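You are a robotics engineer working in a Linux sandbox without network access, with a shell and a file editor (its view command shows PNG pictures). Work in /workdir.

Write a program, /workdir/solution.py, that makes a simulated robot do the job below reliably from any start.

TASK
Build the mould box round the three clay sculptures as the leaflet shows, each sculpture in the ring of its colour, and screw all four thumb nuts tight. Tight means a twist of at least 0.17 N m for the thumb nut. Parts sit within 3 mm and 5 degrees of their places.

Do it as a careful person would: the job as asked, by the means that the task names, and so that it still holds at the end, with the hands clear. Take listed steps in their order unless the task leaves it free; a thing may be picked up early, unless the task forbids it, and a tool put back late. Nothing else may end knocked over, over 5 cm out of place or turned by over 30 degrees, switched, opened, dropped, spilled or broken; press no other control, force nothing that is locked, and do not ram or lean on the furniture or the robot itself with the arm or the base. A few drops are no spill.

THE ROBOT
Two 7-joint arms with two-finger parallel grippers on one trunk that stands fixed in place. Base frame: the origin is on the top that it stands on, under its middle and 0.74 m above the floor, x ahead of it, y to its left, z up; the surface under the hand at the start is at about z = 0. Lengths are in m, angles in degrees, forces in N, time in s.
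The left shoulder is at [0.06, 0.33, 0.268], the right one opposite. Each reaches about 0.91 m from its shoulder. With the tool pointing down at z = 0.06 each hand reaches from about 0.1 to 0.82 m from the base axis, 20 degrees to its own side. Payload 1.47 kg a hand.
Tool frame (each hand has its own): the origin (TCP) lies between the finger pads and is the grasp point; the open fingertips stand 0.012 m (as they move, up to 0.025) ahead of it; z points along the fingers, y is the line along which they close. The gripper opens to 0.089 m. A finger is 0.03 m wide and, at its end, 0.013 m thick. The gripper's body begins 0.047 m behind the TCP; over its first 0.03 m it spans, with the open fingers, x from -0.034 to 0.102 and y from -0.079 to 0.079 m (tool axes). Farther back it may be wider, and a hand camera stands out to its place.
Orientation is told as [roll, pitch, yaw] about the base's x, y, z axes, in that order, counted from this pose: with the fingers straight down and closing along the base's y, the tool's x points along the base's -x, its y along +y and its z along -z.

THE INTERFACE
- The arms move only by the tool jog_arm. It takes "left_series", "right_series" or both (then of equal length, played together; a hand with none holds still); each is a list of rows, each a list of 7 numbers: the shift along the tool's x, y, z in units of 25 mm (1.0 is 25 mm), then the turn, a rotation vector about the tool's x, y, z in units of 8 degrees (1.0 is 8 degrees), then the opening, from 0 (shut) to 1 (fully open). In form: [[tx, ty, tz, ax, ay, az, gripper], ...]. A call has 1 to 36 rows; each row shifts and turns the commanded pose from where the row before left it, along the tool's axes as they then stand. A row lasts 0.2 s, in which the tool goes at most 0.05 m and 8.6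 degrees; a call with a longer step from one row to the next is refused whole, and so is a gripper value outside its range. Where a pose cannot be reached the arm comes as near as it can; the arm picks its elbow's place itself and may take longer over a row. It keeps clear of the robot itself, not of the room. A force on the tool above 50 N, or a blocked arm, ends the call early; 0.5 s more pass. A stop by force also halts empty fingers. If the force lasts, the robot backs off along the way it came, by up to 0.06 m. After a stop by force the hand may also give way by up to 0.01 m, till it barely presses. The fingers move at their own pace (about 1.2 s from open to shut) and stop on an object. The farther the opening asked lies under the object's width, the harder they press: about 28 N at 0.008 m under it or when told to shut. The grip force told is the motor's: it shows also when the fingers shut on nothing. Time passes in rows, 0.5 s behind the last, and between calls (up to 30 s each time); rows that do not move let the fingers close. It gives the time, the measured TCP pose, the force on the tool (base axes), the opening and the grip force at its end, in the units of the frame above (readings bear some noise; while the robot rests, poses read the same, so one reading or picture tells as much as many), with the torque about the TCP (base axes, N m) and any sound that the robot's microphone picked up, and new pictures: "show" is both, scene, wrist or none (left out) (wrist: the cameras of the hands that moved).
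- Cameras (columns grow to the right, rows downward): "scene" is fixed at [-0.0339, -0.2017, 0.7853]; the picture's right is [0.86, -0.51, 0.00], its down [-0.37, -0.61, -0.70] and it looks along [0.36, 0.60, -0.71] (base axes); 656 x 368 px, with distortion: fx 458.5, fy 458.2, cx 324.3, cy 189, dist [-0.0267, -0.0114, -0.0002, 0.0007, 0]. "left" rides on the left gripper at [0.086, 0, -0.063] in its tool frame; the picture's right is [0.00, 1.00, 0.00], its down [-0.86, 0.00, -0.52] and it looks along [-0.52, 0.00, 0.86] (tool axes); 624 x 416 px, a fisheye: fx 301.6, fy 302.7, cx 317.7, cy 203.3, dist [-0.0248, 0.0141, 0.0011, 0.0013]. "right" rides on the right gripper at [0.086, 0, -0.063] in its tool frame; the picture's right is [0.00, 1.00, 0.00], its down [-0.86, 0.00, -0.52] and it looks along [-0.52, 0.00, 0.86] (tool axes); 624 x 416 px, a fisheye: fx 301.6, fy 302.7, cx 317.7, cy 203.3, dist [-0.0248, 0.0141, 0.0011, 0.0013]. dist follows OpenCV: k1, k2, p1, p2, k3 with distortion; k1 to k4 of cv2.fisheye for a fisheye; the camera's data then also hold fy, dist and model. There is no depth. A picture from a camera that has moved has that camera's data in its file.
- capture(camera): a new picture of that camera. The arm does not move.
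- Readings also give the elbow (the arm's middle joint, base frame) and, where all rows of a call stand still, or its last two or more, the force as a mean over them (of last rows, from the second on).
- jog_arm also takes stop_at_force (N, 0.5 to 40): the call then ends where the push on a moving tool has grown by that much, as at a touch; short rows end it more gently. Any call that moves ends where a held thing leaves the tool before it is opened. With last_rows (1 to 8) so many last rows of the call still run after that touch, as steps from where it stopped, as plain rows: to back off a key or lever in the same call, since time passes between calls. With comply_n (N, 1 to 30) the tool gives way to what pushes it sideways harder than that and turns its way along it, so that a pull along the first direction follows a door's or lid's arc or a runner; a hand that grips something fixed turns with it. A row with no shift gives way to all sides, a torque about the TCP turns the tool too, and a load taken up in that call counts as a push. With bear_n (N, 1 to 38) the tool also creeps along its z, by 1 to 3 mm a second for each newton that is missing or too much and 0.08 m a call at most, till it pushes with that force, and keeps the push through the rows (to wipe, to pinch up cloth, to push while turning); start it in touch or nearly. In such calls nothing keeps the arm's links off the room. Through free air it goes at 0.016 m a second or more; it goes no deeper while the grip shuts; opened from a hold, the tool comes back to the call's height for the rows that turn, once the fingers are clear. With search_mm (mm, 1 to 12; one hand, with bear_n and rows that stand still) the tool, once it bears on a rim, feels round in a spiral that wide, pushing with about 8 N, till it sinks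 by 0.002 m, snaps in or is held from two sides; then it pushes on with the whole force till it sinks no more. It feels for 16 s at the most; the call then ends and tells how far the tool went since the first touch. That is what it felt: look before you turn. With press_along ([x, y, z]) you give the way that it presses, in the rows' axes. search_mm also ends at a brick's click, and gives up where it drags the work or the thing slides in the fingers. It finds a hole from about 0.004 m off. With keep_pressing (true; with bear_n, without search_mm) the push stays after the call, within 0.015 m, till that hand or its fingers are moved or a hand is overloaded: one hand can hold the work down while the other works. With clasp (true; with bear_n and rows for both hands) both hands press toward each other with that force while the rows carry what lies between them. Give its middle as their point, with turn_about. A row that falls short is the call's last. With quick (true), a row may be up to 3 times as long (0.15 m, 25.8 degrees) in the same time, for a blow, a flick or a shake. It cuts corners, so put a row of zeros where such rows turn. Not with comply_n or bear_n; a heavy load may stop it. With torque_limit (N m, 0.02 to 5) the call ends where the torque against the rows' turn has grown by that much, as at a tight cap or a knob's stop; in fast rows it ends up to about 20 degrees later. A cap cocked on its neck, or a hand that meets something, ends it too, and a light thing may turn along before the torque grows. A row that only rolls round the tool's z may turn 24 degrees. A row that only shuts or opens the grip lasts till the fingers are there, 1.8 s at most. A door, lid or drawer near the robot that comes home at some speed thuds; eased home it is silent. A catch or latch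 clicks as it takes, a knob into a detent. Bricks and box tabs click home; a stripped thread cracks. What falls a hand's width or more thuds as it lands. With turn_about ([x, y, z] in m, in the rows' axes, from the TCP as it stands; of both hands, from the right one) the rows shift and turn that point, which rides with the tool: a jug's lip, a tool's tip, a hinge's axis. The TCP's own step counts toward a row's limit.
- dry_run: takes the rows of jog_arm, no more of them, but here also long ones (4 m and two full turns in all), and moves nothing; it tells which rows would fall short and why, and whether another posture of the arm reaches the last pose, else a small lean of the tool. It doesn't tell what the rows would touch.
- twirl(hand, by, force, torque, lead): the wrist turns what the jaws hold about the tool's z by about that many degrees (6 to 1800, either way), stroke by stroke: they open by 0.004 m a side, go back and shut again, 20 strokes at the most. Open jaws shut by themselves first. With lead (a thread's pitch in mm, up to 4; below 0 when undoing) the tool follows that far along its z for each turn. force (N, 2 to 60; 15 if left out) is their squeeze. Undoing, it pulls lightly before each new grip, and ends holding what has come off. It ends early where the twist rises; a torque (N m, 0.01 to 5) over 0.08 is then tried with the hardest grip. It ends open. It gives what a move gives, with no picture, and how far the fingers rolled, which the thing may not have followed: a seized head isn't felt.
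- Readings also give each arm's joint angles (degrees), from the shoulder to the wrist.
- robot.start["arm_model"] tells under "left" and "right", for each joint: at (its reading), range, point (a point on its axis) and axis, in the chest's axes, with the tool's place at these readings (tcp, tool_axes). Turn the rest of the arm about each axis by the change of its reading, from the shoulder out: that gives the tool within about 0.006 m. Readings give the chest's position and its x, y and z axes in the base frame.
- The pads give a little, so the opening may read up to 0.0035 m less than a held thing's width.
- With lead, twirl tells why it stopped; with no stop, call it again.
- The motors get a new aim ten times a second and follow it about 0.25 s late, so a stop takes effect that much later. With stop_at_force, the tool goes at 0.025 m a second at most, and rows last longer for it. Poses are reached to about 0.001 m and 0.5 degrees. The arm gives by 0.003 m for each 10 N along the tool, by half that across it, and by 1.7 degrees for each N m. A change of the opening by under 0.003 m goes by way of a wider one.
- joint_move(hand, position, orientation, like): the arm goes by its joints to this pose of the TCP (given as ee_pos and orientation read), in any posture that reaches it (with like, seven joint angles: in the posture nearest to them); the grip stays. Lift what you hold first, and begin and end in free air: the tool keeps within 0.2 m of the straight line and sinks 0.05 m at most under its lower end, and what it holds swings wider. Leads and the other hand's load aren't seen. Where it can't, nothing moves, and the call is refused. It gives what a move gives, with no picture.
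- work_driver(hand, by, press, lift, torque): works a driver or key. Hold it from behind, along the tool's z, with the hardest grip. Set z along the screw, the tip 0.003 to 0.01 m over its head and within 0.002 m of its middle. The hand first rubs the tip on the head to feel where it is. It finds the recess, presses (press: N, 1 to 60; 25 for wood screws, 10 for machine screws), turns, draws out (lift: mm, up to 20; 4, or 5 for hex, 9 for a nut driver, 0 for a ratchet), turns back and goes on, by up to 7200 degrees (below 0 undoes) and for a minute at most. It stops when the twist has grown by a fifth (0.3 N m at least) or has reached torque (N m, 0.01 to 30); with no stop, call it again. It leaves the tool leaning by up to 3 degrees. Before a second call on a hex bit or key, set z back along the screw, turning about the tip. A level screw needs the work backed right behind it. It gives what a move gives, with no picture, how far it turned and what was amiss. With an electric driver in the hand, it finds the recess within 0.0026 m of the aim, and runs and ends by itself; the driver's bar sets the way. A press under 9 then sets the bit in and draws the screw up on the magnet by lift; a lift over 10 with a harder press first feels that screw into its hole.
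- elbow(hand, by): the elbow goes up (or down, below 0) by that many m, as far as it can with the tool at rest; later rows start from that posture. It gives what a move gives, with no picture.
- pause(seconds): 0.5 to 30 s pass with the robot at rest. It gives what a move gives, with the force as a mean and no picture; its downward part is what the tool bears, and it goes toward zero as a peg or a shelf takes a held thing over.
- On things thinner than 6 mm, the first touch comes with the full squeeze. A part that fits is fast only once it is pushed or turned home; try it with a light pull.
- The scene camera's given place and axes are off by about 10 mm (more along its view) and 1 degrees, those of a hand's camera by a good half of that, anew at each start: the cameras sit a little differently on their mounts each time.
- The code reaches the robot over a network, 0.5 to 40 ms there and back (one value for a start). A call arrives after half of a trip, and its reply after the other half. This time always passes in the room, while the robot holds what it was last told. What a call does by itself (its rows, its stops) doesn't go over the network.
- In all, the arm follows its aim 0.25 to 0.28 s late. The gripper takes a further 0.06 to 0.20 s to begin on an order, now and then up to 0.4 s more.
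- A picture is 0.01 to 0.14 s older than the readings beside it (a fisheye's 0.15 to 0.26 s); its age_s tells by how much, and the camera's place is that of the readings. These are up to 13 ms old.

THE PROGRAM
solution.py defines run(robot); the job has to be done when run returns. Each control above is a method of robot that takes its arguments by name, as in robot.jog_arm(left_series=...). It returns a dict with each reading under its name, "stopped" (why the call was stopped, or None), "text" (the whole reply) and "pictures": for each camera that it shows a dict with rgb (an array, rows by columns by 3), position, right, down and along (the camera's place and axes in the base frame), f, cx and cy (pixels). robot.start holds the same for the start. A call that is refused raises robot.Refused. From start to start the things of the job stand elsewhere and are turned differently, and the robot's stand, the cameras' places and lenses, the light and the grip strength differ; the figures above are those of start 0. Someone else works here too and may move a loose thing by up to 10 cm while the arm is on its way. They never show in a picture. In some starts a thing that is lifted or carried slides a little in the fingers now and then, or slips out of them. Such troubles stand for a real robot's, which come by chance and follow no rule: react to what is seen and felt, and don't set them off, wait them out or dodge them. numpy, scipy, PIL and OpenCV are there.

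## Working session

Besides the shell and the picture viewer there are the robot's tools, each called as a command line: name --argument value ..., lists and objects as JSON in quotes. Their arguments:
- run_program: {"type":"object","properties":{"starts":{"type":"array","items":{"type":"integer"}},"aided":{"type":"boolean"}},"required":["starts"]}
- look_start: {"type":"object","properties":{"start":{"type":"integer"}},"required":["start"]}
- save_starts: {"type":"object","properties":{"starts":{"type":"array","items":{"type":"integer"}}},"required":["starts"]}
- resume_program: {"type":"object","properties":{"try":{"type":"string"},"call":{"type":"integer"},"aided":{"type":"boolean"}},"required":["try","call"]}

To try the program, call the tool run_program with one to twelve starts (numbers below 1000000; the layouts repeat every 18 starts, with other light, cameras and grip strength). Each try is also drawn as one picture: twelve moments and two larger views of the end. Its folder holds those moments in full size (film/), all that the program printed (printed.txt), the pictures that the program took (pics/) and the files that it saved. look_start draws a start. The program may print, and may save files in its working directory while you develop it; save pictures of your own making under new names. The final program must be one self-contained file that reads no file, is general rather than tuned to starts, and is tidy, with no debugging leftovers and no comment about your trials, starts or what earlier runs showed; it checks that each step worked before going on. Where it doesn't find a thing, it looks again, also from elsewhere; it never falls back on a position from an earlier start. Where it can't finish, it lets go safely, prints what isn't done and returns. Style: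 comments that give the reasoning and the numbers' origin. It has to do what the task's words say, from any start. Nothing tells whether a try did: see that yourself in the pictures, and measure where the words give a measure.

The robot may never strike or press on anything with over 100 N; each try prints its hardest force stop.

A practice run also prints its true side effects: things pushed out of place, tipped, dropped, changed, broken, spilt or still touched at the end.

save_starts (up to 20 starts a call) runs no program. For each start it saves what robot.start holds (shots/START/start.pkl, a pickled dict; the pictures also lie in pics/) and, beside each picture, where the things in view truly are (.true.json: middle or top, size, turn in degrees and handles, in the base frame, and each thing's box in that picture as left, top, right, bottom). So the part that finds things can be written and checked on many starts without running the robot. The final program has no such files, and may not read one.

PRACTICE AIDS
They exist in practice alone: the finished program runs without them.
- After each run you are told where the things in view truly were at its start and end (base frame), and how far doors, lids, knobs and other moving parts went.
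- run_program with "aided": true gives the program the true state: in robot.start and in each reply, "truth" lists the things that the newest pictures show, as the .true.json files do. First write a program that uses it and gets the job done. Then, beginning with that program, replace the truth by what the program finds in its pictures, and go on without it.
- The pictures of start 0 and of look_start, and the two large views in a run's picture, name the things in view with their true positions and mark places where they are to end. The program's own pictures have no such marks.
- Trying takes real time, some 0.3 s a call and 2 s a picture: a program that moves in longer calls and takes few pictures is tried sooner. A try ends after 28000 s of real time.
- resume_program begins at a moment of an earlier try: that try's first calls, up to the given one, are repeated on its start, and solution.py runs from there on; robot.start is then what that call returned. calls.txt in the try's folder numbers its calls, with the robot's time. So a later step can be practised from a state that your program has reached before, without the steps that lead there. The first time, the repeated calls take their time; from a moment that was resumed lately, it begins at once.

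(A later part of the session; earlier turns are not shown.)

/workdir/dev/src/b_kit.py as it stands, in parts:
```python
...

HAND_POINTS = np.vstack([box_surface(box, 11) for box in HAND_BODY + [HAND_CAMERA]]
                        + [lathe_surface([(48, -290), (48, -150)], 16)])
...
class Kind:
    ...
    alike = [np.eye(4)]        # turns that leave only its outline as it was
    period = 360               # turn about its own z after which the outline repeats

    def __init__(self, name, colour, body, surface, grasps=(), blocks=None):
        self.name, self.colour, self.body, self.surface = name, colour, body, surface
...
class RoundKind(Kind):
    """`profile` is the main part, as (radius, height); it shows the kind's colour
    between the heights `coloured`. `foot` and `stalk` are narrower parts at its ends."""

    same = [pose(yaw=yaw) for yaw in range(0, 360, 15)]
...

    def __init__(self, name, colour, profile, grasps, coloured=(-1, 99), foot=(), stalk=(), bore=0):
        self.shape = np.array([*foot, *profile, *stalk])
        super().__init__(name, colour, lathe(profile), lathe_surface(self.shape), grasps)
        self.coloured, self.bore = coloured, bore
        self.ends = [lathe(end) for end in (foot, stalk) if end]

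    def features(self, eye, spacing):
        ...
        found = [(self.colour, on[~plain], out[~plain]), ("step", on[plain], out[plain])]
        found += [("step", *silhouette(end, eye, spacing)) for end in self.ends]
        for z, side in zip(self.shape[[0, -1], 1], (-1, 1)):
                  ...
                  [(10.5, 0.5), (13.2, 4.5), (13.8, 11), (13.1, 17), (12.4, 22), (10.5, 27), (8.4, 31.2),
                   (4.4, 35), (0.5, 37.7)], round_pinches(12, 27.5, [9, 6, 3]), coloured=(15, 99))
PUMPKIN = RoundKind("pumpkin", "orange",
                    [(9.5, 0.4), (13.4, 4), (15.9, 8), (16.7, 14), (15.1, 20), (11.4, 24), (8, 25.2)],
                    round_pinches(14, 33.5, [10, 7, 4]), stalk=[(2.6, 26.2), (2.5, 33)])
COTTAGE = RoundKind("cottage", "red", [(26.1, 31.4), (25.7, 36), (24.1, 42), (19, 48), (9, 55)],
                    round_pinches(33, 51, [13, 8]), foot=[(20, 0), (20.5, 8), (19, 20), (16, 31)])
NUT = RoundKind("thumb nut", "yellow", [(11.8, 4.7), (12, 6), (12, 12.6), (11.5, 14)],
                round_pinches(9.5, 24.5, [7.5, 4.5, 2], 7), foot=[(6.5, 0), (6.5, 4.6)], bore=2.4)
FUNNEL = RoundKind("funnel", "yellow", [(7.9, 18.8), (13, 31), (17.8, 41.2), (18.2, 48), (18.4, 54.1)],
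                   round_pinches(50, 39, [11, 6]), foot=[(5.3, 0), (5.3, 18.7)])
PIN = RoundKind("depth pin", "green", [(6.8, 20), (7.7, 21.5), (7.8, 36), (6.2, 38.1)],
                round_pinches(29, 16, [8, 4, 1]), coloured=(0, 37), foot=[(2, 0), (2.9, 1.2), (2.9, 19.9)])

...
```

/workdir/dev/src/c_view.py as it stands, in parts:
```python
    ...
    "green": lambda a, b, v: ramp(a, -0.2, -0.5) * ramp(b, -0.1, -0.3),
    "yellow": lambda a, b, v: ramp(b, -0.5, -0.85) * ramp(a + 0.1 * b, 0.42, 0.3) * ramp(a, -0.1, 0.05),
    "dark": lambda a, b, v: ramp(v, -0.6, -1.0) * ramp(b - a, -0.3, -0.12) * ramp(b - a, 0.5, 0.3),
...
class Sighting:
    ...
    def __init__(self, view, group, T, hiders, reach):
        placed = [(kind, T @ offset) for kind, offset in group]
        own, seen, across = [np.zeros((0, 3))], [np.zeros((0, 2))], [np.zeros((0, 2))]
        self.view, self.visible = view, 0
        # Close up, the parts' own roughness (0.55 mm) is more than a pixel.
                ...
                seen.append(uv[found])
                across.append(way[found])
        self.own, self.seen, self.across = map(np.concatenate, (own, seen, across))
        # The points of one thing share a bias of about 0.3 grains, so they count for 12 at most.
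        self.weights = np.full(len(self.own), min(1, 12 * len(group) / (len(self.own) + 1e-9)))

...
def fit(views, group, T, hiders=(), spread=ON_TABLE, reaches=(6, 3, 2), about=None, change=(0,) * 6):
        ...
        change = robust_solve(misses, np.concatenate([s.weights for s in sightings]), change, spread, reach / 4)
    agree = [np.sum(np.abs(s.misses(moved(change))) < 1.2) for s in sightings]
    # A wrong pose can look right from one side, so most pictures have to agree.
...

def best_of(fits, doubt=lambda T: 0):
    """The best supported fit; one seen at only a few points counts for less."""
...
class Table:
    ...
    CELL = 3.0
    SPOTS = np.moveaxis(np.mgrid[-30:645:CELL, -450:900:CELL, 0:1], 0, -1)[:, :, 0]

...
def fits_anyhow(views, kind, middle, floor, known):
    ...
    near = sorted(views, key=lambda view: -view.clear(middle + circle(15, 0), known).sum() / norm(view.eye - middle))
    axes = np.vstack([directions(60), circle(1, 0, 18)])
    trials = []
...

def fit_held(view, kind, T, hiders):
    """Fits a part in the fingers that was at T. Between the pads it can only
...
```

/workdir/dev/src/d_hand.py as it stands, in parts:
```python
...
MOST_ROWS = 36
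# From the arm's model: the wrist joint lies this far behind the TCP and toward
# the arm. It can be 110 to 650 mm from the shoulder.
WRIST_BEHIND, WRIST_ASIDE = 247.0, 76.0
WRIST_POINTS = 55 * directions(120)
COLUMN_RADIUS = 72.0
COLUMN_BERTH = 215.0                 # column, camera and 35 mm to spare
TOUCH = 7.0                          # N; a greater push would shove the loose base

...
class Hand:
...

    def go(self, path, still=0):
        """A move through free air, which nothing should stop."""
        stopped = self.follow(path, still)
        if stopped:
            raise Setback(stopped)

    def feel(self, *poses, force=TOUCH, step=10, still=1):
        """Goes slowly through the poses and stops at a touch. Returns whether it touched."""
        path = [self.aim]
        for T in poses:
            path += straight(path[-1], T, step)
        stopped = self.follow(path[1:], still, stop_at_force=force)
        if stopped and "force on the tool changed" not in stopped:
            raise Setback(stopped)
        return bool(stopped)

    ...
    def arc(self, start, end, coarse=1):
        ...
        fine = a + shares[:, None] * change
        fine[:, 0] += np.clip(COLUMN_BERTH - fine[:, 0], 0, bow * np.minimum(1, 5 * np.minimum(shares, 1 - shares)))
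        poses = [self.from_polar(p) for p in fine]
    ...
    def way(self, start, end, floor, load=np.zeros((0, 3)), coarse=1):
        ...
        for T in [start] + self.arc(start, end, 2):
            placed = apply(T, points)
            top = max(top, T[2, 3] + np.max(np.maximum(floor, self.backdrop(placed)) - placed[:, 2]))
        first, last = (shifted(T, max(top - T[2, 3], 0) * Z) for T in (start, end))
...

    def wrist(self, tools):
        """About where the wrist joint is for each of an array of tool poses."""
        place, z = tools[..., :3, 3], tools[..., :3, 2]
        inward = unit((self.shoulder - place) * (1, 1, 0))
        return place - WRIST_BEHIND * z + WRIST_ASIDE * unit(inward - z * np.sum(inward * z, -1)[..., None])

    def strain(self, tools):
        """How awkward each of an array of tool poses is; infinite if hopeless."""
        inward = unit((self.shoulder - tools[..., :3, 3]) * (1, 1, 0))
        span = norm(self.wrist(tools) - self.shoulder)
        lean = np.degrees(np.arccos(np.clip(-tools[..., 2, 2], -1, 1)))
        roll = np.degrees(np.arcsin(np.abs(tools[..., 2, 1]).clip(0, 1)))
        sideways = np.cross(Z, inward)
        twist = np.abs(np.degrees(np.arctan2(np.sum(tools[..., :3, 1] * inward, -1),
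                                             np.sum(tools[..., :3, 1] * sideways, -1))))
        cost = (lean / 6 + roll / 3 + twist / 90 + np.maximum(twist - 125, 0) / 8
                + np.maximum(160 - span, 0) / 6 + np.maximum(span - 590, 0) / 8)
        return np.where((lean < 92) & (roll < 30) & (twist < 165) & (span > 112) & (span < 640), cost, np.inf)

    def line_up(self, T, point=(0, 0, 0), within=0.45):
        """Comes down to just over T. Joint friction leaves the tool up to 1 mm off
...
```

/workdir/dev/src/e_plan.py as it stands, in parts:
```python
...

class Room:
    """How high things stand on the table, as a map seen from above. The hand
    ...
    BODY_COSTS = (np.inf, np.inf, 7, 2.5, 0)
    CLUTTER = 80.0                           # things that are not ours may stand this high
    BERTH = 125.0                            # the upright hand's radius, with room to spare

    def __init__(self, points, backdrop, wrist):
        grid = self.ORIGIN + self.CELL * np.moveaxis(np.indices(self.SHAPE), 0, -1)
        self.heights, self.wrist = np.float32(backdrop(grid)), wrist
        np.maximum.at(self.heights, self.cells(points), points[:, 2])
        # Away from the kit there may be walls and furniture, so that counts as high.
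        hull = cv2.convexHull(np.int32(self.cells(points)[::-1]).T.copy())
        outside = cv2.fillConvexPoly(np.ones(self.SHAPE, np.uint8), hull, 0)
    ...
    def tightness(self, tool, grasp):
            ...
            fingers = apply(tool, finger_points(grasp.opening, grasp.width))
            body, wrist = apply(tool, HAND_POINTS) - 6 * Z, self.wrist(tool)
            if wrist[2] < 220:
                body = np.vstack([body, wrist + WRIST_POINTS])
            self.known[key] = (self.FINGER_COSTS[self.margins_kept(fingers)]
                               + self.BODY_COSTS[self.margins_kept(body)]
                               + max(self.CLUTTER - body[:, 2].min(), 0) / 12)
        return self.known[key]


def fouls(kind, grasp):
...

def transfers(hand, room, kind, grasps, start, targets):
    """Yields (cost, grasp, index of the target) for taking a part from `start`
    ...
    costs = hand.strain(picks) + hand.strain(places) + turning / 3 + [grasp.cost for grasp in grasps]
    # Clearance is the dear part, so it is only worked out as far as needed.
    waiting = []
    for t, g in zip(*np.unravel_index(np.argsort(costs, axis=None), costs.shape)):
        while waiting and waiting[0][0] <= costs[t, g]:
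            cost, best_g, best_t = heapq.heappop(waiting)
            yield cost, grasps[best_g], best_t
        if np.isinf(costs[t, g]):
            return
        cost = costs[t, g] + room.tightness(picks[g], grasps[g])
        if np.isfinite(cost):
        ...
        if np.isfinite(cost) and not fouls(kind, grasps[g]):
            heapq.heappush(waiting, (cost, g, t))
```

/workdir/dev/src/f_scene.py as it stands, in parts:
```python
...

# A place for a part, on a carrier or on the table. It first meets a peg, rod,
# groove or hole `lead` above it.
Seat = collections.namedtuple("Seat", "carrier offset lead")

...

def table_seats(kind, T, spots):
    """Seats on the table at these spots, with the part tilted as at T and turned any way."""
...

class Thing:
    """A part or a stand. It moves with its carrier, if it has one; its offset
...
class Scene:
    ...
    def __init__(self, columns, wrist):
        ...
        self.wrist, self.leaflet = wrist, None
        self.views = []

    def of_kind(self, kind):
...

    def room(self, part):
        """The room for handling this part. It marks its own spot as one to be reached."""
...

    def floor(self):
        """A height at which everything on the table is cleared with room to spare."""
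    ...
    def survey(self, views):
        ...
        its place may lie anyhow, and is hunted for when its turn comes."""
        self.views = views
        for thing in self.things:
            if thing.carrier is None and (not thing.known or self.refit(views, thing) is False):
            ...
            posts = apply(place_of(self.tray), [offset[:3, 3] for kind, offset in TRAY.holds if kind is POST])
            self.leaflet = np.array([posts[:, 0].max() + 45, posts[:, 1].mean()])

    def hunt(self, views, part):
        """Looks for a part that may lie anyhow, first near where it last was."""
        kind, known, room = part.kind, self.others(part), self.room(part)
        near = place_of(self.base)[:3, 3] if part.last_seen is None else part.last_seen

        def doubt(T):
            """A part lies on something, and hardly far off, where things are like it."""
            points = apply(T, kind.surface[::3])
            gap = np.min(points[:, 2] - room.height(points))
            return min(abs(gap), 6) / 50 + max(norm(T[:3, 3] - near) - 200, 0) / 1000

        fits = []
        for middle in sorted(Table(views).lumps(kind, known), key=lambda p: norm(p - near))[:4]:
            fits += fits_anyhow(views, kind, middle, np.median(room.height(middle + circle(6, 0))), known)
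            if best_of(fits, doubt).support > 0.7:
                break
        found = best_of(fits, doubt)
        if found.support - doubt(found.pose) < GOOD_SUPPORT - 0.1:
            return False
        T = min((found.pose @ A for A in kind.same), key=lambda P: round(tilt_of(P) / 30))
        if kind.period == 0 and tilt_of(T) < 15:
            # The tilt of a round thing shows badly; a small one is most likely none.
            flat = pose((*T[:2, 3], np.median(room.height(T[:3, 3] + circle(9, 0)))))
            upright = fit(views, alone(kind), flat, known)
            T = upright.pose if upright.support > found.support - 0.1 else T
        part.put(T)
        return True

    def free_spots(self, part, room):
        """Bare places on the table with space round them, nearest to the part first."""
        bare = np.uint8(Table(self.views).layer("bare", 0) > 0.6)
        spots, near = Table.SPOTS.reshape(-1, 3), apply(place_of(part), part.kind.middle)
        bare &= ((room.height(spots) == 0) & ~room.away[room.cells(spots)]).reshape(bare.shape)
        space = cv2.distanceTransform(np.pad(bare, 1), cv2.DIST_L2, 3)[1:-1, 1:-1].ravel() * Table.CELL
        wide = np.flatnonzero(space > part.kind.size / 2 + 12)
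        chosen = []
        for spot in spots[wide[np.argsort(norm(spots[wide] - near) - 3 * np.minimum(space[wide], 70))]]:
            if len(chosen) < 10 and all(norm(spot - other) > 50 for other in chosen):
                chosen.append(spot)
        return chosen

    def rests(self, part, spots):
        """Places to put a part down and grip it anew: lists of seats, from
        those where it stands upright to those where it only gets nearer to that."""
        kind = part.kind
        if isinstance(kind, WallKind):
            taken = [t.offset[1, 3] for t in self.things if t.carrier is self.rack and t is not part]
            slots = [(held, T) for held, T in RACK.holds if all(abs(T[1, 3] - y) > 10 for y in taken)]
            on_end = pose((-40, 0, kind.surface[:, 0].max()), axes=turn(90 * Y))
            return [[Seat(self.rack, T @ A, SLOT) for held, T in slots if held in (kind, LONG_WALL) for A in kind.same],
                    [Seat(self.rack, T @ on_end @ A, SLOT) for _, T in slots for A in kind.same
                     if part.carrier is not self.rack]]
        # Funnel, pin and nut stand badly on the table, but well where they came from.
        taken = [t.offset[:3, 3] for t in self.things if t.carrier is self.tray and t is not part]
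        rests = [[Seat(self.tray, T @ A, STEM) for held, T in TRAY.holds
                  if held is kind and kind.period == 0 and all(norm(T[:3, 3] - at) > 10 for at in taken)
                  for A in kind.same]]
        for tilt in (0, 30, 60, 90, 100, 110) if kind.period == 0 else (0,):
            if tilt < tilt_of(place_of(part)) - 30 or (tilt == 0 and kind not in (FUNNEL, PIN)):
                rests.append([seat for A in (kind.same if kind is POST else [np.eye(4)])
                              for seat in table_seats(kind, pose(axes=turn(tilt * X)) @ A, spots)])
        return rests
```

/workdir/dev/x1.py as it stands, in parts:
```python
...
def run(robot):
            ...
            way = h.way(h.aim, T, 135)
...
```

```bash
cd /workdir/dev; cat > w2.py <<'EOF'
from vt import *
rd=pickle.load(open('/workdir/shots/0/start.pkl','rb')); M=rd['arm_model']['left']
class R: start=rd
h=Job(R()).hand
def fk(q):
    T=np.eye(4); out=[]
    for p,a,q0,q1 in zip(M['point'],M['axis'],M['at'],q):
        p=np.array(p)*1000+(0,0,268); out.append((apply(T,p),T[:3,:3]@a)); Rm=turn((q1-q0)*np.array(a)); T=T@pose(p-Rm@p,axes=Rm)
    return out
D=pickle.load(open('../runs/019_start0/arm.pkl','rb'))
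if __name__=='__main__':
  last=None
  for d in D:
    if (d['r'],d['az'])!=last: last=(d['r'],d['az']); print('\n',last,end=': ')
    if d['q'] is None: print(f"{d['lean']}/{d['d']} X",end=' | '); continue
    J=fk(d['q']); W=J[5][0]; T=d['T']; P=apply(T,(0,0,-247))
    print(f"{d['lean']}/{d['d']} j3 {d['q'][2]:.0f} j5 {d['q'][4]:.0f} j6 {d['q'][5]:.0f} dz {W[2]-P[2]:.0f} e {norm(W-h.wrist(T)):.0f}{' S' if d['stop'] else ''}",end=' | ')
EOF
python3 w2.py
```

```text
 (220, -70): 45/0 X | 62/0 X | 62/45 X | 62/-45 X | 62/90 X | 62/-90 j3 -69 j5 21 j6 76 dz 47 e 57 | 62/135 j3 18 j5 -21 j6 100 dz 66 e 67 | 62/-135 j3 -90 j5 -22 j6 102 dz 17 e 14 | 45/90 j3 40 j5 -18 j6 72 dz 31 e 47 | 45/-90 j3 -77 j5 -34 j6 80 dz -13 e 19 | 40/180 j3 -29 j5 -3 j6 90 dz 49 e 5 | 75/30 X | 75/-30 X | 75/80 j3 74 j5 -35 j6 85 dz 61 e 76 | 75/-80 j3 -98 j5 -26 j6 77 dz -7 e 3 S | 
 (330, -65): 45/0 j3 -45 j5 -100 j6 13 dz -20 e 84 | 62/0 X | 62/45 j3 11 j5 -80 j6 56 dz 49 e 90 | 62/-45 j3 -99 j5 -52 j6 25 dz -41 e 16 | 62/90 X | 62/-90 j3 -91 j5 -28 j6 69 dz -10 e 11 | 62/135 X | 62/-135 j3 -96 j5 -19 j6 102 dz 21 e 9 | 45/90 j3 -1 j5 -42 j6 73 dz 40 e 63 | 45/-90 j3 -82 j5 -29 j6 64 dz -11 e 15 | 40/180 j3 -45 j5 7 j6 94 dz 48 e 11 | 75/30 j3 23 j5 -102 j6 52 dz 64 e 102 | 75/-30 X | 75/80 X | 75/-80 j3 -97 j5 -24 j6 61 dz -8 e 5 | 
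 (450, -70): 45/0 j3 14 j5 -9 j6 -22 dz -53 e 10 | 62/0 j3 40 j5 5 j6 -59 dz -66 e 12 | 62/45 X | 62/-45 j3 -93 j5 -3 j6 3 dz -14 e 18 | 62/90 X | 62/-90 j3 -46 j5 65 j6 100 dz 57 e 74 | 62/135 X | 62/-135 j3 -22 j5 38 j6 121 dz 63 e 57 | 45/90 X | 45/-90 j3 -54 j5 56 j6 83 dz 41 e 65 | 40/180 j3 -41 j5 18 j6 107 dz 47 e 21 | 75/30 j3 -10 j5 -121 j6 58 dz 66 e 106 | 75/-30 j3 -109 j5 -34 j6 -30 dz -41 e 13 | 75/80 j3 54 j5 -80 j6 111 dz 64 e 80 | 75/-80 j3 108 j5 -53 j6 78 dz -36 e 46 S | 
 (450, 20): 45/0 j3 100 j5 -120 j6 70 dz -28 e 75 | 62/0 j3 84 j5 -151 j6 59 dz -28 e 83 | 62/45 j3 98 j5 -112 j6 98 dz 43 e 82 | 62/-45 j3 82 j5 -88 j6 42 dz -63 e 56 | 62/90 j3 55 j5 -69 j6 105 dz 58 e 76 | 62/-90 j3 93 j5 -40 j6 74 dz -21 e 24 | 62/135 j3 34 j5 -42 j6 124 dz 58 e 53 S | 62/-135 j3 67 j5 -9 j6 109 dz 34 e 7 | 45/90 j3 95 j5 13 j6 58 dz -1 e 1 | 45/-90 j3 48 j5 34 j6 66 dz 31 e 45 | 40/180 j3 50 j5 -22 j6 109 dz 46 e 25 | 75/30 j3 105 j5 21 j6 -28 dz -27 e 4 | 75/-30 j3 -3 j5 121 j6 57 dz 66 e 106 | 75/80 j3 44 j5 -76 j6 104 dz 63 e 78 | 75/-80 j3 17 j5 61 j6 85 dz 58 e 71 | 
 (560, 35): 45/0 j3 -31 j5 -32 j6 -18 dz -47 e 39 | 62/0 j3 -6 j5 -2 j6 -48 dz -67 e 3 | 62/45 j3 -7 j5 -94 j6 48 dz 47 e 87 | 62/-45 j3 2 j5 94 j6 49 dz 48 e 87 | 62/90 j3 -17 j5 -47 j6 82 dz 42 e 50 | 62/-90 j3 16 j5 48 j6 83 dz 41 e 50 | 62/135 X | 62/-135 X | 45/90 j3 -17 j5 -37 j6 72 dz 27 e 40 | 45/-90 j3 14 j5 38 j6 73 dz 28 e 41 | 40/180 X | 75/30 j3 -1 j5 -124 j6 52 dz 65 e 104 | 75/-30 j3 -5 j5 125 j6 54 dz 65 e 103 | 75/80 j3 -15 j5 -63 j6 83 dz 50 e 59 | 75/-80 j3 14 j5 64 j6 84 dz 51 e 60 | 
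```

```bash
cd /workdir/dev; cat > w3.py <<'EOF'
from w2 import *
for d in D:
    if d.get('stop'): J=fk(d['q']); print(d['r'],d['az'],d['lean'],d['d'],d['stop'][:150],d['q'],'E',J[3][0].round(),'W',J[5][0].round(),'tcp',d['T'][:3,3].round())
print(sorted(round(d['e'][2]*1000) for d in D if d['q'] is not None))
EOF
python3 w3.py; grep -n -i "elbow" ../runs/0*/calls.txt | head -3; grep -h "elbow" ../runs/00*/printed.txt | cut -c1-200 | head -5; head -c 600 ../runs/019_start0/calls.txt
```

```text
220 -70 75 -80 stopped in row 14 (left hand): the arm was blocked (forearm on something outside); the commanded pose is now the measured one [ 94.7 -94.1 -97.5 158.6 -26.2  77.1 -83.8] E [136. 617. 240.] W [307. 310. 235.] tcp [139. 124. 170.]
450 -70 75 -80 stopped in row 10 (left hand): the arm was blocked (forearm on something outside); the commanded pose is now the measured one [-21.8  97.9 107.5 122.6 -53.1  78.2 -17.1] E [350. 392. 243.] W [370.  61. 358.] tcp [214. -93. 222.]
450 20 62 135 stopped in row 19 (left hand): the arm was blocked (hand on something outside); the commanded pose is now the measured one [-26.8  42.7  34.   73.7 -41.7 123.5 155.4] E [279. 408. 454.] W [627. 391. 407.] tcp [492. 487. 209.]
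[167, 216, 231, 241, 243, 248, 265, 284, 294, 313, 323, 343, 355, 365, 367, 378, 410, 431, 433, 451, 454, 463, 464, 466, 466, 471, 474, 494, 495, 495, 496, 497, 507, 507, 520, 523, 528, 531, 536, 537, 537, 539, 540, 541, 546, 546, 546, 546, 549, 552, 557, 566, 566, 566, 567, 567]
left_elbow: [-0.0413, 0.2819, 0.5462]
right_elbow: [0.1087, -0.2761, 0.5549]
dict_keys(['stopped', 'text', 'clock', 'left_ee_pos', 'left_orientation', 'left_ft_force', 'left_mean force', 'left_wrist_torque', 'left_gripper_width', 'left_gripper_force', 'left_joint angles', 'lef
1 4.2 s jog_arm
2 10.9 s jog_arm
3 10.9 s dry_run
4 11.6 s jog_arm
5 11.6 s dry_run
6 12.3 s jog_arm
7 12.4 s dry_run
8 13.1 s jog_arm
9 13.1 s dry_run
10 13.8 s jog_arm
11 13.8 s dry_run
12 14.6 s jog_arm
13 14.6 s dry_run
14 18.1 s jog_arm
15 21.6 s jog_arm
16 22.3 s jog_arm
17 22.3 s dry_run
18 27.4 s jog_arm
19 31.8 s jog_arm
20 32.5 s jog_arm
21 32.5 s dry_run
22 36.8 s jog_arm
23 41.2 s jog_arm
24 41.9 s jog_arm
25 41.9 s dry_run
26 45.2 s jog_arm
27 48.5 s jog_arm
28 49.3 s jog_arm
29 49.3 s dry_run
30 52.6 s jog_arm
31 55.9 s jog_arm
32 56.6 s jog_arm
33 56.6 s dry_run
34 58.1 s jog_ar
```

```bash
cd /workdir/dev; cat > e1.py <<'EOF'
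from ed import *
between('d','# From the arm\'s model: the wrist','COLUMN_RADIUS','''# From the arm's model: the wrist joint lies this far behind the TCP and toward
# the elbow, and the forearm's axis is bent down from the line between its joints.
WRIST_BEHIND, WRIST_ASIDE = 247.0, 76.0
UPPER_ARM, FOREARM, FOREARM_BEND = 298.0, 351.0, np.radians(12.75)
WRIST_POINTS = 62 * directions(120)
FARTHEST_WRIST = 550.0               # in x; the table may stand against a wall
''')
between('d','    def go(self','    def feel(','''    def go(self, path, still=0):
        """A move through free air, which nothing should stop. In leaning far, the
        arm would swing its elbow down among the things, so it is raised on the way."""
        while path:
            leans = [angle_between(T[:3, 2], self.aim[:3, 2]) for T in path]
            count = next((i for i, lean in enumerate(leans, 1) if lean > 20), len(path))
            piece, path = path[:count], path[count:]
            leaning = max(tilt_of(T @ pose(axes=DOWN)) for T in (self.aim, piece[-1])) > 20
            stopped = self.follow(piece, 0 if path or leaning else still)
            if leaning and not stopped:
                stopped = self.note(self.robot.elbow(hand=self.side, by=0.3))["stopped"]
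            if stopped:
                raise Setback(stopped)

''')
between('d','    def wrist(self','    def strain(','''    def wrist(self, tools):
        """About where the wrist joint is, elbow up, for each of an array of tool poses."""
        z = tools[..., :3, 2]
        behind = wrist = tools[..., :3, 3] - WRIST_BEHIND * z
        for _ in range(2):
            reach = wrist - self.shoulder
            span, outward = norm(reach), unit(reach * (1, 1, 0))
            at_wrist = np.arccos(np.clip((span ** 2 + FOREARM ** 2 - UPPER_ARM ** 2) / (2 * span * FOREARM), -1, 1))
            slope = (np.arcsin(reach[..., 2] / span) - at_wrist - FOREARM_BEND)[..., None]
            forearm = outward * np.cos(slope) + Z * np.sin(slope)
            ahead = unit(forearm - z * np.sum(forearm * z, -1)[..., None])
            # Leant straight outward, the wrist bends the other way instead of rolling over.
            back = (np.abs(np.cross(outward, z)[..., 2]) < 0.3) & (np.sum(ahead * outward, -1) < 0)
            wrist = behind - WRIST_ASIDE * np.where(back[..., None], -ahead, ahead)
        return wrist

''')
sub('d','''            placed = apply(T, points)
''','''            placed = np.vstack([apply(T, points), self.wrist(T) + WRIST_POINTS])
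''')
sub('x1.py',"s = h.follow(way)","""s = None
            try: h.go(way)
            except Setback as e: s = str(e)""")
sub('x1.py',"            h.follow(h.way(h.aim, up, 135))","""            try: h.go(h.way(h.aim, up, 135))
            except Setback as e: out[-1]['stop'] = 'back ' + str(e)
            out[-1]['after'] = h.read('joint angles')""")
sub('x1.py',"if not h.can_follow(way)","if h.wrist(T)[0] > FARTHEST_WRIST or not h.can_follow(way)")
sub('x1.py',"(62, 135), (62, -135), (45, 90), (45, -90)","(62, 20), (62, -25), (45, 90), (45, -120)")
EOF
python3 e1.py; ./mk.sh x1.py
```

```text
(no output)
```

run_program --starts '[0]'

```text
start 0: the program ran to its end; ended at 732 s after 723 calls; force stops 0; side effects: none; picture: runs/020_start0/film.png
truly, at the start (base frame, m): mould box base middle [0.265, 0.44, 0.057], turned -92.0 degrees; clay cottage middle [0.208, 0.282, 0.028], turned -103.0 degrees; clay pumpkin middle [0.102, 0.194, 0.017], turned -81.0 degrees; clay acorn middle [0.168, 0.142, 0.019], turned -71.0 degrees; corner post middle [0.447, 0.272, 0.048], turned -99.0 degrees; corner post middle [0.439, 0.221, 0.048], turned -99.0 degrees; corner post middle [0.431, 0.169, 0.048], turned -99.0 degrees; corner post middle [0.422, 0.118, 0.048], turned -99.0 degrees; short wall middle [0.113, 0.708, 0.045], turned -119.0 degrees; short wall middle [0.15, 0.688, 0.045], turned -119.0 degrees; long wall middle [0.187, 0.668, 0.045], turned -119.0 degrees; long wall middle [0.223, 0.648, 0.045], turned -119.0 degrees; clamp frame middle [0.428, 0.682, 0.018], turned -106.0 degrees; pouring funnel middle [0.312, 0.25, 0.039], turned -99.0 degrees; depth pin middle [0.299, 0.171, 0.031], turned -99.0 degrees; thumb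 nut middle [0.386, 0.288, 0.015], turned -99.0 degrees
truly, at the end (base frame, m): mould box base middle [0.265, 0.44, 0.057], turned -92.0 degrees; clay cottage middle [0.208, 0.282, 0.028], turned -103.0 degrees; clay pumpkin middle [0.102, 0.194, 0.017], turned -81.0 degrees; clay acorn middle [0.168, 0.142, 0.019], turned -71.0 degrees; corner post middle [0.447, 0.272, 0.048], turned -99.0 degrees; corner post middle [0.439, 0.221, 0.048], turned -99.0 degrees; corner post middle [0.431, 0.169, 0.048], turned -99.0 degrees; corner post middle [0.422, 0.118, 0.048], turned -99.0 degrees; short wall middle [0.113, 0.708, 0.045], turned -119.0 degrees; short wall middle [0.15, 0.688, 0.045], turned -119.0 degrees; long wall middle [0.187, 0.668, 0.045], turned -119.0 degrees; long wall middle [0.223, 0.648, 0.045], turned -119.0 degrees; clamp frame middle [0.428, 0.682, 0.018], turned -106.0 degrees; pouring funnel middle [0.312, 0.25, 0.039], turned -99.0 degrees; depth pin middle [0.299, 0.171, 0.031], turned -99.0 degrees; thumb nut middle [0.386, 0.288, 0.015], turned -99.0 degrees
```

```bash
cd /workdir/dev; sed -i 's/019_start0/020_start0/' w2.py; python3 w2.py; python3 w3.py
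```

```text
 (220, -70): 45/0 X | 62/0 X | 62/45 X | 62/-45 X | 62/90 X | 62/-90 j3 -35 j5 35 j6 85 dz 58 e 5 | 62/20 X | 62/-25 X | 45/90 j3 18 j5 -29 j6 76 dz 39 e 6 | 45/-120 j3 -32 j5 18 j6 84 dz 46 e 8 | 40/180 j3 22 j5 2 j6 90 dz 48 e 4 | 75/30 X | 75/-30 X | 75/80 j3 28 j5 -43 j6 94 dz 68 e 0 | 75/-80 j3 -28 j5 43 j6 94 dz 68 e 0 | 
 (330, -65): 45/0 j3 -20 j5 -132 j6 -5 dz 21 e 116 | 62/0 X | 62/45 X | 62/-45 j3 18 j5 -101 j6 -58 dz -66 e 145 | 62/90 X | 62/-90 j3 159 j5 -125 j6 -88 dz -64 e 150 | 62/20 j3 18 j5 -124 j6 19 dz 57 e 21 | 62/-25 j3 -16 j5 -70 j6 -64 dz -67 e 137 | 45/90 X | 45/-120 j3 165 j5 -147 j6 -86 dz -50 e 151 | 40/180 j3 159 j5 -171 j6 -92 dz -48 e 152 | 75/30 X | 75/-30 j3 -13 j5 -74 j6 -84 dz -71 e 139 | 75/80 X | 75/-80 j3 19 j5 -130 j6 -76 dz -68 e 152 | 
 (450, -70): 45/0 X | 62/0 X | 62/45 X | 62/-45 j3 169 j5 -87 j6 -65 dz -63 e 150 | 62/90 X | 62/-90 j3 165 j5 -119 j6 -92 dz -55 e 152 | 62/20 j3 32 j5 -134 j6 28 dz 62 e 12 | 62/-25 j3 -26 j5 124 j6 32 dz 58 e 8 | 45/90 X | 45/-120 j3 11 j5 26 j6 89 dz 42 e 4 | 40/180 j3 10 j5 -4 j6 104 dz 48 e 4 | 75/30 j3 106 j5 27 j6 -28 dz -34 e 107 | 75/-30 j3 -38 j5 120 j6 54 dz 67 e 5 | 75/80 j3 25 j5 -54 j6 77 dz 37 e 2 S | 75/-80 j3 -8 j5 66 j6 92 dz 62 e 2 | 
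 (450, 20): 45/0 j3 14 j5 -12 j6 -22 dz -53 e 9 | 62/0 j3 39 j5 5 j6 -59 dz -66 e 12 | 62/45 j3 2 j5 -93 j6 53 dz 51 e 3 | 62/-45 j3 -45 j5 92 j6 51 dz 51 e 3 | 62/90 j3 2 j5 -54 j6 86 dz 52 e 1 | 62/-90 j3 -18 j5 57 j6 90 dz 54 e 4 | 62/20 j3 30 j5 -136 j6 28 dz 62 e 11 | 62/-25 j3 -17 j5 122 j6 34 dz 57 e 6 | 45/90 j3 24 j5 -49 j6 76 dz 38 e 4 | 45/-120 j3 18 j5 24 j6 88 dz 41 e 6 | 40/180 X | 75/30 j3 43 j5 -121 j6 54 dz 68 e 6 | 75/-30 j3 -124 j5 -61 j6 -44 dz -69 e 138 S | 75/80 X | 75/-80 j3 -170 j5 -120 j6 -83 dz -60 e 152 S | 
 (560, 35): 45/0 j3 -174 j5 -150 j6 -6 dz 44 e 144 | 62/0 j3 -164 j5 4 j6 -49 dz -67 e 9 | 62/45 j3 -151 j5 -98 j6 56 dz 46 e 1 | 62/-45 j3 -130 j5 86 j6 36 dz 47 e 2 | 62/90 X | 62/-90 j3 -150 j5 40 j6 78 dz 38 e 11 | 62/20 j3 -146 j5 -132 j6 32 dz 54 e 3 | 62/-25 j3 -145 j5 123 j6 28 dz 57 e 9 | 45/90 X | 45/-120 j3 -158 j5 18 j6 98 dz 34 e 11 | 40/180 X | 75/30 j3 -147 j5 -126 j6 58 dz 62 e 3 | 75/-30 j3 -144 j5 123 j6 47 dz 67 e 8 | 75/80 X | 75/-80 j3 -159 j5 60 j6 81 dz 49 e 5 | 450 -70 75 80 out of reach [ 68.4   5.9  25.  122.9 -54.   77.3 104.5] E [ 68. 250. 555.] W [ 43. -66. 404.] tcp [215. -96. 213.]
450 20 75 -30 back out of reach [  70.9  -42.3 -123.5  155.3  -60.8  -44.1  -19. ] E [ 30. 551. 465.] W [231. 514. 180.] tcp [488. 492. 184.]
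450 20 75 -80 back out of reach [ 122.1  -51.  -169.7   94.9 -120.5  -83.4   35.3] E [206. 545. 412.] W [393. 726. 176.] tcp [483. 484. 173.]
[362, 411, 413, 422, 453, 458, 461, 468, 469, 477, 481, 482, 508, 512, 512, 514, 515, 521, 521, 522, 524, 532, 535, 537, 539, 541, 543, 544, 545, 547, 547, 548, 551, 554, 557, 561, 562, 562, 562, 563, 563, 564, 564, 564, 565, 566, 566, 566, 567]
```

```bash
cd /workdir/dev; cat > e1.py <<'EOF'
from ed import *
# ---- arm model
between('d','    def wrist(self','    def line_up(','''    def forearm(self, tools):
        """About where the wrist joint is and which way the forearm runs, with the
        elbow up, for each of an array of tool poses."""
        z = tools[..., :3, 2]
        behind = wrist = tools[..., :3, 3] - WRIST_BEHIND * z
        for _ in range(3):
            reach = wrist - self.shoulder
            span = norm(reach)
            corner = np.arccos(np.clip((span ** 2 + FOREARM ** 2 - UPPER_ARM ** 2) / (2 * span * FOREARM), -1, 1))
            slope = (np.arcsin(reach[..., 2] / span) - corner - FOREARM_BEND)[..., None]
            way = unit(reach * (1, 1, 0)) * np.cos(slope) + Z * np.sin(slope)
            wrist = behind - WRIST_ASIDE * unit(way - z * np.sum(way * z, -1)[..., None])
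        return wrist, way

    def wrist(self, tool):
        return self.forearm(tool)[0]

    def strain(self, tools):
        """How awkward each of an array of tool poses is; infinite if hopeless."""
        def angle(v, toward, zero):
            return np.degrees(np.arctan2(np.sum(v * toward, -1), np.sum(v * zero, -1)))

        y, z = tools[..., :3, 1], tools[..., :3, 2]
        wrist, forearm = self.forearm(tools)
        span, outward = norm(wrist - self.shoulder), unit((wrist - self.shoulder) * (1, 1, 0))
        radial = unit((tools[..., :3, 3] - self.shoulder) * (1, 1, 0))
        lean = np.degrees(np.arccos(np.clip(-z[..., 2], -1, 1)))
        roll = np.degrees(np.arcsin(np.abs(y[..., 2]).clip(0, 1)))
        twist = np.abs(angle(y, radial, np.cross(radial, Z)))
        # In line with the forearm the wrist flips over, so the tool has to pass that by.
        out, beside = angle(z, outward, -Z), np.degrees(np.arcsin(np.abs(np.cross(outward, z)[..., 2])))
        bend = np.hypot(np.maximum(angle(forearm, outward, -Z) - out, 0), beside * 25 / np.maximum(out, 25))
        cost = (lean / 6 + roll / 3 + twist / 90 + np.maximum(twist - 125, 0) / 8 + np.maximum(22 - bend, 0) / 2
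                + np.maximum(160 - span, 0) / 6 + np.maximum(span - 590, 0) / 8)
        lowest = (tools[..., 2, :3] @ HAND_CORNERS.T).min(-1) + tools[..., 2, 3]
        return np.where((roll < 30) & (twist < 165) & (bend > 11) & (span > 112) & (span < 640)
                        & (lean < 92) & (lowest > 7) & (wrist[..., 0] < FARTHEST_WRIST), cost, np.inf)

    def unwind(self):
        """Brings an arm that has flipped its wrist or elbow back to the usual posture."""
        joints = self.read("joint angles")
        if abs(joints[2]) > 110 or joints[5] < -10:
            self.follow(straight(self.aim, raised(self.aim, 320)))
            x, y, z = (self.shoulder * (1, 1, 0) + (330, 0, 380)) / 1000
            self.note(self.robot.joint_move(hand=self.side, position=[x, y, z], orientation=[0, 0, 180],
                                            like=[0, -20, 0, 100, 0, 90, 0]))
            self.aim = self.pose

''')
sub('a','''HAND_POINTS = np''','''HAND_CORNERS = np.vstack([corners(box) for box in HAND_BODY + [HAND_CAMERA]])
HAND_POINTS = np''')
sub('d','''        fine[:, 0] += np.clip''','''        if min(norm(a[4:]), norm(b[4:]), norm(change[4:])) > 20:
            # From one strong lean to another by way of upright, lest the wrist flip.
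            fine[:, 4:] = np.outer(np.maximum(1 - 2 * shares, 0), a[4:]) + np.outer(np.maximum(2 * shares - 1, 0), b[4:])
        fine[:, 0] += np.clip''')
# ---- room
between('e','    CLUTTER = 80.0','        self.heights, self.wrist','''    CLUTTER = 80.0                           # things that are not ours may stand this high
    BERTH = 125.0                            # the upright hand's radius, with room to spare

    def __init__(self, points, strange, backdrop, wrist):
        grid = self.ORIGIN + self.CELL * np.moveaxis(np.indices(self.SHAPE), 0, -1)
        self.strange = np.zeros(self.SHAPE, np.uint8)
        self.strange[self.cells(strange)] = 1
        self.strange = cv2.dilate(self.strange, np.ones((9, 9), np.uint8))
''')
between('e','            body, wrist = apply','        return self.known','''            body, wrist = apply(tool, HAND_POINTS) - 6 * Z, self.wrist(tool)
            if wrist[2] < 220:
                body = np.vstack([body, wrist + WRIST_POINTS])
            low = body[body[:, 2] < self.CLUTTER]
            self.known[key] = (self.FINGER_COSTS[self.margins_kept(fingers)]
                               + self.BODY_COSTS[self.margins_kept(body)]
                               + np.max((self.CLUTTER - low[:, 2]) * (1 + 6 * self.strange[self.cells(low)]),
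                                        initial=0) / 24)
''')
between('e','def transfers(','    # Clearance is the dear','''def transfers(hand, room, kind, grasps, start, seats):
    """Yields (cost, grasp, seat) for taking a part from `start` to one of the
    seats in one of the grasps, the easiest first."""
    picks = start @ np.array([grasp.tool for grasp in grasps]).reshape(-1, 4, 4)
    strains = hand.strain(picks)
    usable = [i for i in np.flatnonzero(np.isfinite(strains))
              if len(seats) < 100 or np.isfinite(room.tightness(picks[i], grasps[i]))]
    if not (usable and seats):
        return
    grasps, picks = [grasps[i] for i in usable], picks[usable]
    places = np.array([place_of(seat) for seat in seats])[:, None] @ np.array([grasp.tool for grasp in grasps])
    turning = 1 - np.sum(places[..., :3, 0] * picks[..., :3, 0], -1)
    costs = (strains[usable] + hand.strain(places) + turning / 3
             + [grasp.cost for grasp in grasps] + [[seat.cost] for seat in seats])
''')
between('e','    waiting = []','            return\n        cost','''    waiting = []
    for t, g in zip(*np.unravel_index(np.argsort(costs, axis=None), costs.shape)):
        while waiting and waiting[0][0] <= costs[t, g]:
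            cost, best_g, best_t = heapq.heappop(waiting)
            yield cost, grasps[best_g], seats[best_t]
        if np.isinf(costs[t, g]):
''')
sub('e','''            heapq.heappush(waiting, (cost, g, t))''','''            heapq.heappush(waiting, (cost, g, t))
    for cost, g, t in sorted(waiting):
        yield cost, grasps[g], seats[t]''')
sub('e','''        if np.isinf(costs[t, g]):
            return
''','''        if np.isinf(costs[t, g]):
            break
''')
s=open('src/f_scene.py').read(); i=s.index('# A place for a part'); j=s.index('def table_seats'); blk=s[i:j]; open('src/f_scene.py','w').write(s[:i].rstrip()+'\n\n\n'+s[j:])
blk=blk.replace('"carrier offset lead")','"carrier offset lead cost", defaults=[0])')
sub('e','class Room:',blk+'class Room:')
# ---- kit: stable attitudes, stalk colour
sub('b','def __init__(self, name, colour, profile, grasps, coloured','def __init__(self, name, colour, profile, grasps, tilts, coloured')
sub('b','''        self.coloured, self.bore = coloured, bore
        self.ends = [lathe(end) for end in (foot, stalk) if end]''','''        self.tilts, self.coloured, self.bore = tilts, coloured, bore
        self.ends = [(cue, lathe(end)) for cue, end in (("step", foot), ("stalk", stalk)) if end]''')
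sub('b','found += [("step", *silhouette(end, eye, spacing)) for end in self.ends]','found += [(cue, *silhouette(end, eye, spacing)) for cue, end in self.ends]')
sub('b','are narrower parts at its ends."""','are narrower parts at its ends.\n    `tilts` are those at which it comes to rest on a flat."""')
sub('b','''    period = 360               # turn about its own z after which the outline repeats
''','''    period = 360               # turn about its own z after which the outline repeats
    tilts = ()
''')
sub('b','round_pinches(12, 27.5, [9, 6, 3]), coloured','round_pinches(12, 27.5, [9, 6, 3]), (0, 97), coloured')
sub('b','round_pinches(14, 33.5, [10, 7, 4]), stalk','round_pinches(14, 33.5, [10, 7, 4]), (0, 90, 136), stalk')
sub('b','round_pinches(33, 51, [13, 8]), foot','round_pinches(33, 51, [13, 8]), (0, 80, 180), foot')
sub('b','[7.5, 4.5, 2], 7), foot','[7.5, 4.5, 2], 7), (0, 90, 180), foot')
sub('b','round_pinches(50, 39, [11, 6]), foot','round_pinches(50, 39, [11, 6]), (76, 180), foot')
sub('b','round_pinches(29, 16, [8, 4, 1]), coloured','round_pinches(29, 16, [8, 4, 1]), (90, 180), coloured')
sub('c','''    "yellow": lambda''','''    "stalk": lambda a, b, v: ramp(a, 0.1, -0.12) * ramp(b, -0.08, -0.25),
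    "yellow": lambda''')
# ---- fit: colour cues must agree too
sub('c','''        own, seen, across = [np.zeros((0, 3))], [np.zeros((0, 2))], [np.zeros((0, 2))]
        self.view, self.visible = view, 0''','''        own, seen, across, by_colour = [np.zeros((0, 3))], [np.zeros((0, 2))], [np.zeros((0, 2))], []
        self.view, self.visible, self.coloured = view, 0, 0''')
sub('c','''                across.append(way[found])
''','''                across.append(way[found])
                by_colour += [cue in COLOURS] * found.sum()
                self.coloured += (cue in COLOURS) * these.sum()
''')
sub('c','''        # The points of one thing share''','''        self.by_colour = np.array(by_colour, bool)
        # The points of one thing share''')
between('c','    agree = [np.sum(','def best_of','''    agree = [np.abs(s.misses(moved(change))) < 1.2 for s in sightings]
    # A wrong pose can look right from one side, so most pictures have to agree;
    # and there are steps of brightness everywhere, so the colours have to agree too.
    shares = [these.sum() / s.visible for these, s in zip(agree, sightings) if s.visible >= 20]
    coloured = sum(these[s.by_colour].sum() + 1 for these, s in zip(agree, sightings))
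    support = min(sum(these.sum() for these in agree) / visible, statistics.median_low(shares or [1]),
                  coloured / sum(s.coloured + 1 for s in sightings) + 0.15)
    return Fit(moved(change), support, visible)


''')
sub('c','np.mgrid[-30:645:CELL','np.mgrid[-105:645:CELL')
between('c','    axes = np.vstack([directions(60)','def fit_held','''
    def placed(T):
        """A trial in this attitude, and the same set down on the floor."""
        T = shifted(T, middle - apply(T, kind.middle))
        return T, shifted(T, (floor - apply(T, kind.surface[::5])[:, 2].min()) * Z)

    def likeliest(trials, count, spread):
        trials = sorted(trials, key=lambda T: -outline_score(near[:3], kind, T))[:count]
        fits = [fit(near[:4], alone(kind), T, known, spread, (12, 8, 5, 3)) for T in trials]
        return sorted(fits, key=lambda f: -f.support)

    trials = []
    for axis, yaw in itertools.product([*directions(60), *circle(1, 0, 18)], range(0, kind.period or 1, 15)):
        T, resting = placed(pointing(axis) @ pose(yaw=yaw))
        trials += [T, resting] if abs(resting[2, 3] - T[2, 3]) < 20 else [T]
    turns = [A @ B for A in kind.alike for B in (np.eye(4), half_turn(X, kind.middle[2]))]
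    fits = [fit(views, alone(kind), f.pose @ A, known, ANYHOW, (4, 3, 2))
            for f in likeliest(trials, 16, ANYHOW)[:3] for A in turns]
    for tilt in kind.tilts:
        yaws = range(0, 360 if tilt % 180 else 1, 20)
        best = likeliest([placed(pose(yaw=yaw) @ pose(axes=turn(tilt * X)))[1] for yaw in yaws], 18, ON_TABLE)[0]
        fits.append(fit(views, alone(kind), best.pose, known, ON_TABLE, (4, 3, 2)))
    return fits


''')
# ---- scene
between('f','def table_seats','class Thing:','''def table_seats(kind, T, spots, lift=0, cost=0):
    """Seats `lift` over the table at these spots, with the part tilted as at T and turned any way."""
    T = shifted(T, -apply(T, kind.middle) * (1, 1, 0) + (lift - apply(T, kind.surface)[:, 2].min()) * Z)
    return [Seat(None, pose(spot, yaw) @ T, 0, cost) for spot in spots for yaw in range(0, 360, 30)]


''')
sub('f','''        self.views = []
''','''        self.bare, self.strange = None, np.zeros((0, 3))
''')
between('f','    def room(self','    def floor','''    def room(self, part=None):
        """The room for handling a part, whose own spot counts as within the kit."""
        things = [apply(T, kind.surface) for kind, T in self.others(part or ())]
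        spot = [apply(place_of(part), part.kind.surface) * (1, 1, 0)] if part and part.known else []
        return Room(np.vstack([self.fixed, *things, *spot]), self.strange, self.backdrop, self.wrist)

''')
sub('f','''        self.views = views
''','')
sub('f','''posts[:, 1].mean()])
''','''posts[:, 1].mean()])
        # What is neither bare table nor close to a thing of ours is strange.
        spots, room = Table.SPOTS.reshape(-1, 3), self.room()
        self.bare = (Table(views).layer("bare", 0) > 0.6).ravel()
        strange = ~self.bare & (room.grown[2][room.cells(spots)] < 4)
        self.strange = spots[ndimage.binary_opening(strange.reshape(Table.SPOTS.shape[:2]), np.ones((3, 3))).ravel()]
''')
between('f','        def doubt(T):','    def free_spots','''        def doubt(T):
            """A part lies on something, mostly as on a flat, and seldom far off."""
            points = apply(T, kind.surface[::3])
            gap = np.min(points[:, 2] - room.height(points))
            askew = min((abs(tilt_of(T) - tilt) for tilt in kind.tilts), default=0) > 0.1
            return min(abs(gap), 6) / 50 + 0.07 * askew + max(norm(T[:3, 3] - near) - 250, 0) / 1500

        # The leaflet has pictures of all parts, in their colours.
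        lumps = [middle for middle in Table(views).lumps(kind, known) if self.backdrop(middle) < 40]
        fits = []
        for middle in sorted(lumps, key=lambda p: norm(p - near))[:5]:
            fits += fits_anyhow(views, kind, middle, np.median(room.height(middle + circle(6, 0))), known)
            if best_of(fits, doubt).support > 0.7:
                break
        found = best_of(fits, doubt)
        if found.support - doubt(found.pose) < GOOD_SUPPORT - 0.1:
            return False
        if kind.period:
            part.put(min((found.pose @ A for A in kind.same), key=lambda T: round(tilt_of(T) / 30)))
        else:
            part.put(shifted(pointing(found.pose[:3, 2]), found.pose[:3, 3]))
        return True

''')
between('f','    def free_spots',None,'''    def free_spots(self, part, room):
        """Bare places on the table with space round them, nearest to the part first."""
        spots = Table.SPOTS.reshape(-1, 3)
        free = self.bare & (room.height(spots) == 0) & ~room.away[room.cells(spots)]
        free = np.pad(np.uint8(free).reshape(Table.SPOTS.shape[:2]), 1)
        space = cv2.distanceTransform(free, cv2.DIST_L2, 3)[1:-1, 1:-1].ravel() * Table.CELL
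        wide = np.flatnonzero((space > part.kind.size / 2 + 12) & (spots[:, 0] > 70))
        chosen = []
        for spot in spots[wide[np.argsort(norm(spots[wide] - part.last_seen) - 3 * np.minimum(space[wide], 70))]]:
            if len(chosen) < 16 and all(norm(spot - other) > 45 for other in chosen):
                chosen.append(spot)
        return chosen

    def holders(self, part):
        """Seats for the part in the free slots of the rack and holes of the tray."""
        kind = part.kind
        if isinstance(kind, WallKind):
            stand, lead, fitting = self.rack, SLOT, (kind, LONG_WALL)
        else:
            stand, lead, fitting = self.tray, STEM, (kind,) if kind in (FUNNEL, PIN) else ()
        taken = [t.offset[:3, 3] for t in self.things if t.carrier is stand and t is not part]
        return [Seat(stand, T @ A, lead) for held, T in stand.kind.holds for A in kind.same
                if stand.known and held in fitting and all(norm(T[:3, 3] - at) > 10 for at in taken)]

    def rests(self, part, spots):
        """Places to put a part down and grip it anew: those where it will stand
        upright, and those where it only gets nearer to that."""
        kind, upright, halfway = part.kind, self.holders(part), []
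        if isinstance(kind, WallKind):
            on_end = pose((-40, 0, kind.surface[:, 0].max()), axes=turn(90 * Y))
            halfway = [Seat(self.rack, seat.offset @ on_end @ A, SLOT)
                       for seat in upright[::len(kind.same)] for A in kind.same]
        elif kind.period:
            upright += [seat for A in kind.same for seat in table_seats(kind, A, spots)]
        # A round part rights itself from a slight tilt and a slight height, which
        # is as near as the leaning hand may get. Funnel and pin stand badly on a flat.
        for tilt, (slant, lift) in itertools.product(kind.tilts, ((0, 0), (0, 6), (8, 6), (0, 12), (15, 6), (12, 12))):
            seats = table_seats(kind, pose(axes=turn((tilt + slant) * X)), spots, lift, (slant + lift) / 2)
            if tilt == 0:
                upright += seats
            elif tilt < tilt_of(place_of(part)) + 10:
                halfway += seats
        return upright, halfway
''')
EOF
python3 e1.py; grep -n "def others" -A3 src/f_scene.py
```

```text
64:    def others(self, *these):
65-        """(kind, pose) of what is known, without these things and their riders."""
66-        return [(t.kind, place_of(t)) for t in self.things if t.known and t not in these and t.carrier not in these]
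67-Traceback (most recent call last):
  File "/workdir/dev/e1.py", line 52, in <module>
    sub('a','''HAND_POINTS = np''','''HAND_CORNERS = np.vstack([corners(box) for box in HAND_BODY + [HAND_CAMERA]])
    ~~~^^^^^^^^^^^^^^^^^^^^^^^^^^^^^^^^^^^^^^^^^^^^^^^^^^^^^^^^^^^^^^^^^^^^^^^^^^^^^^^^^^^^^^^^^^^^^^^^^^^^^^^^^^^^
    HAND_POINTS = np''')
    ^^^^^^^^^^^^^^^^^^^^
  File "/workdir/dev/ed.py", line 3, in sub
    s=open(f).read(); assert s.count(a)>=1,(f,a); assert n==0 or s.count(a)==1,('many',f,a); open(f,'w').write(s.replace(a,b))
                             ^^^^^^^^^^^^^
AssertionError: ('/workdir/dev/src/a_geom.py', 'HAND_POINTS = np')
```

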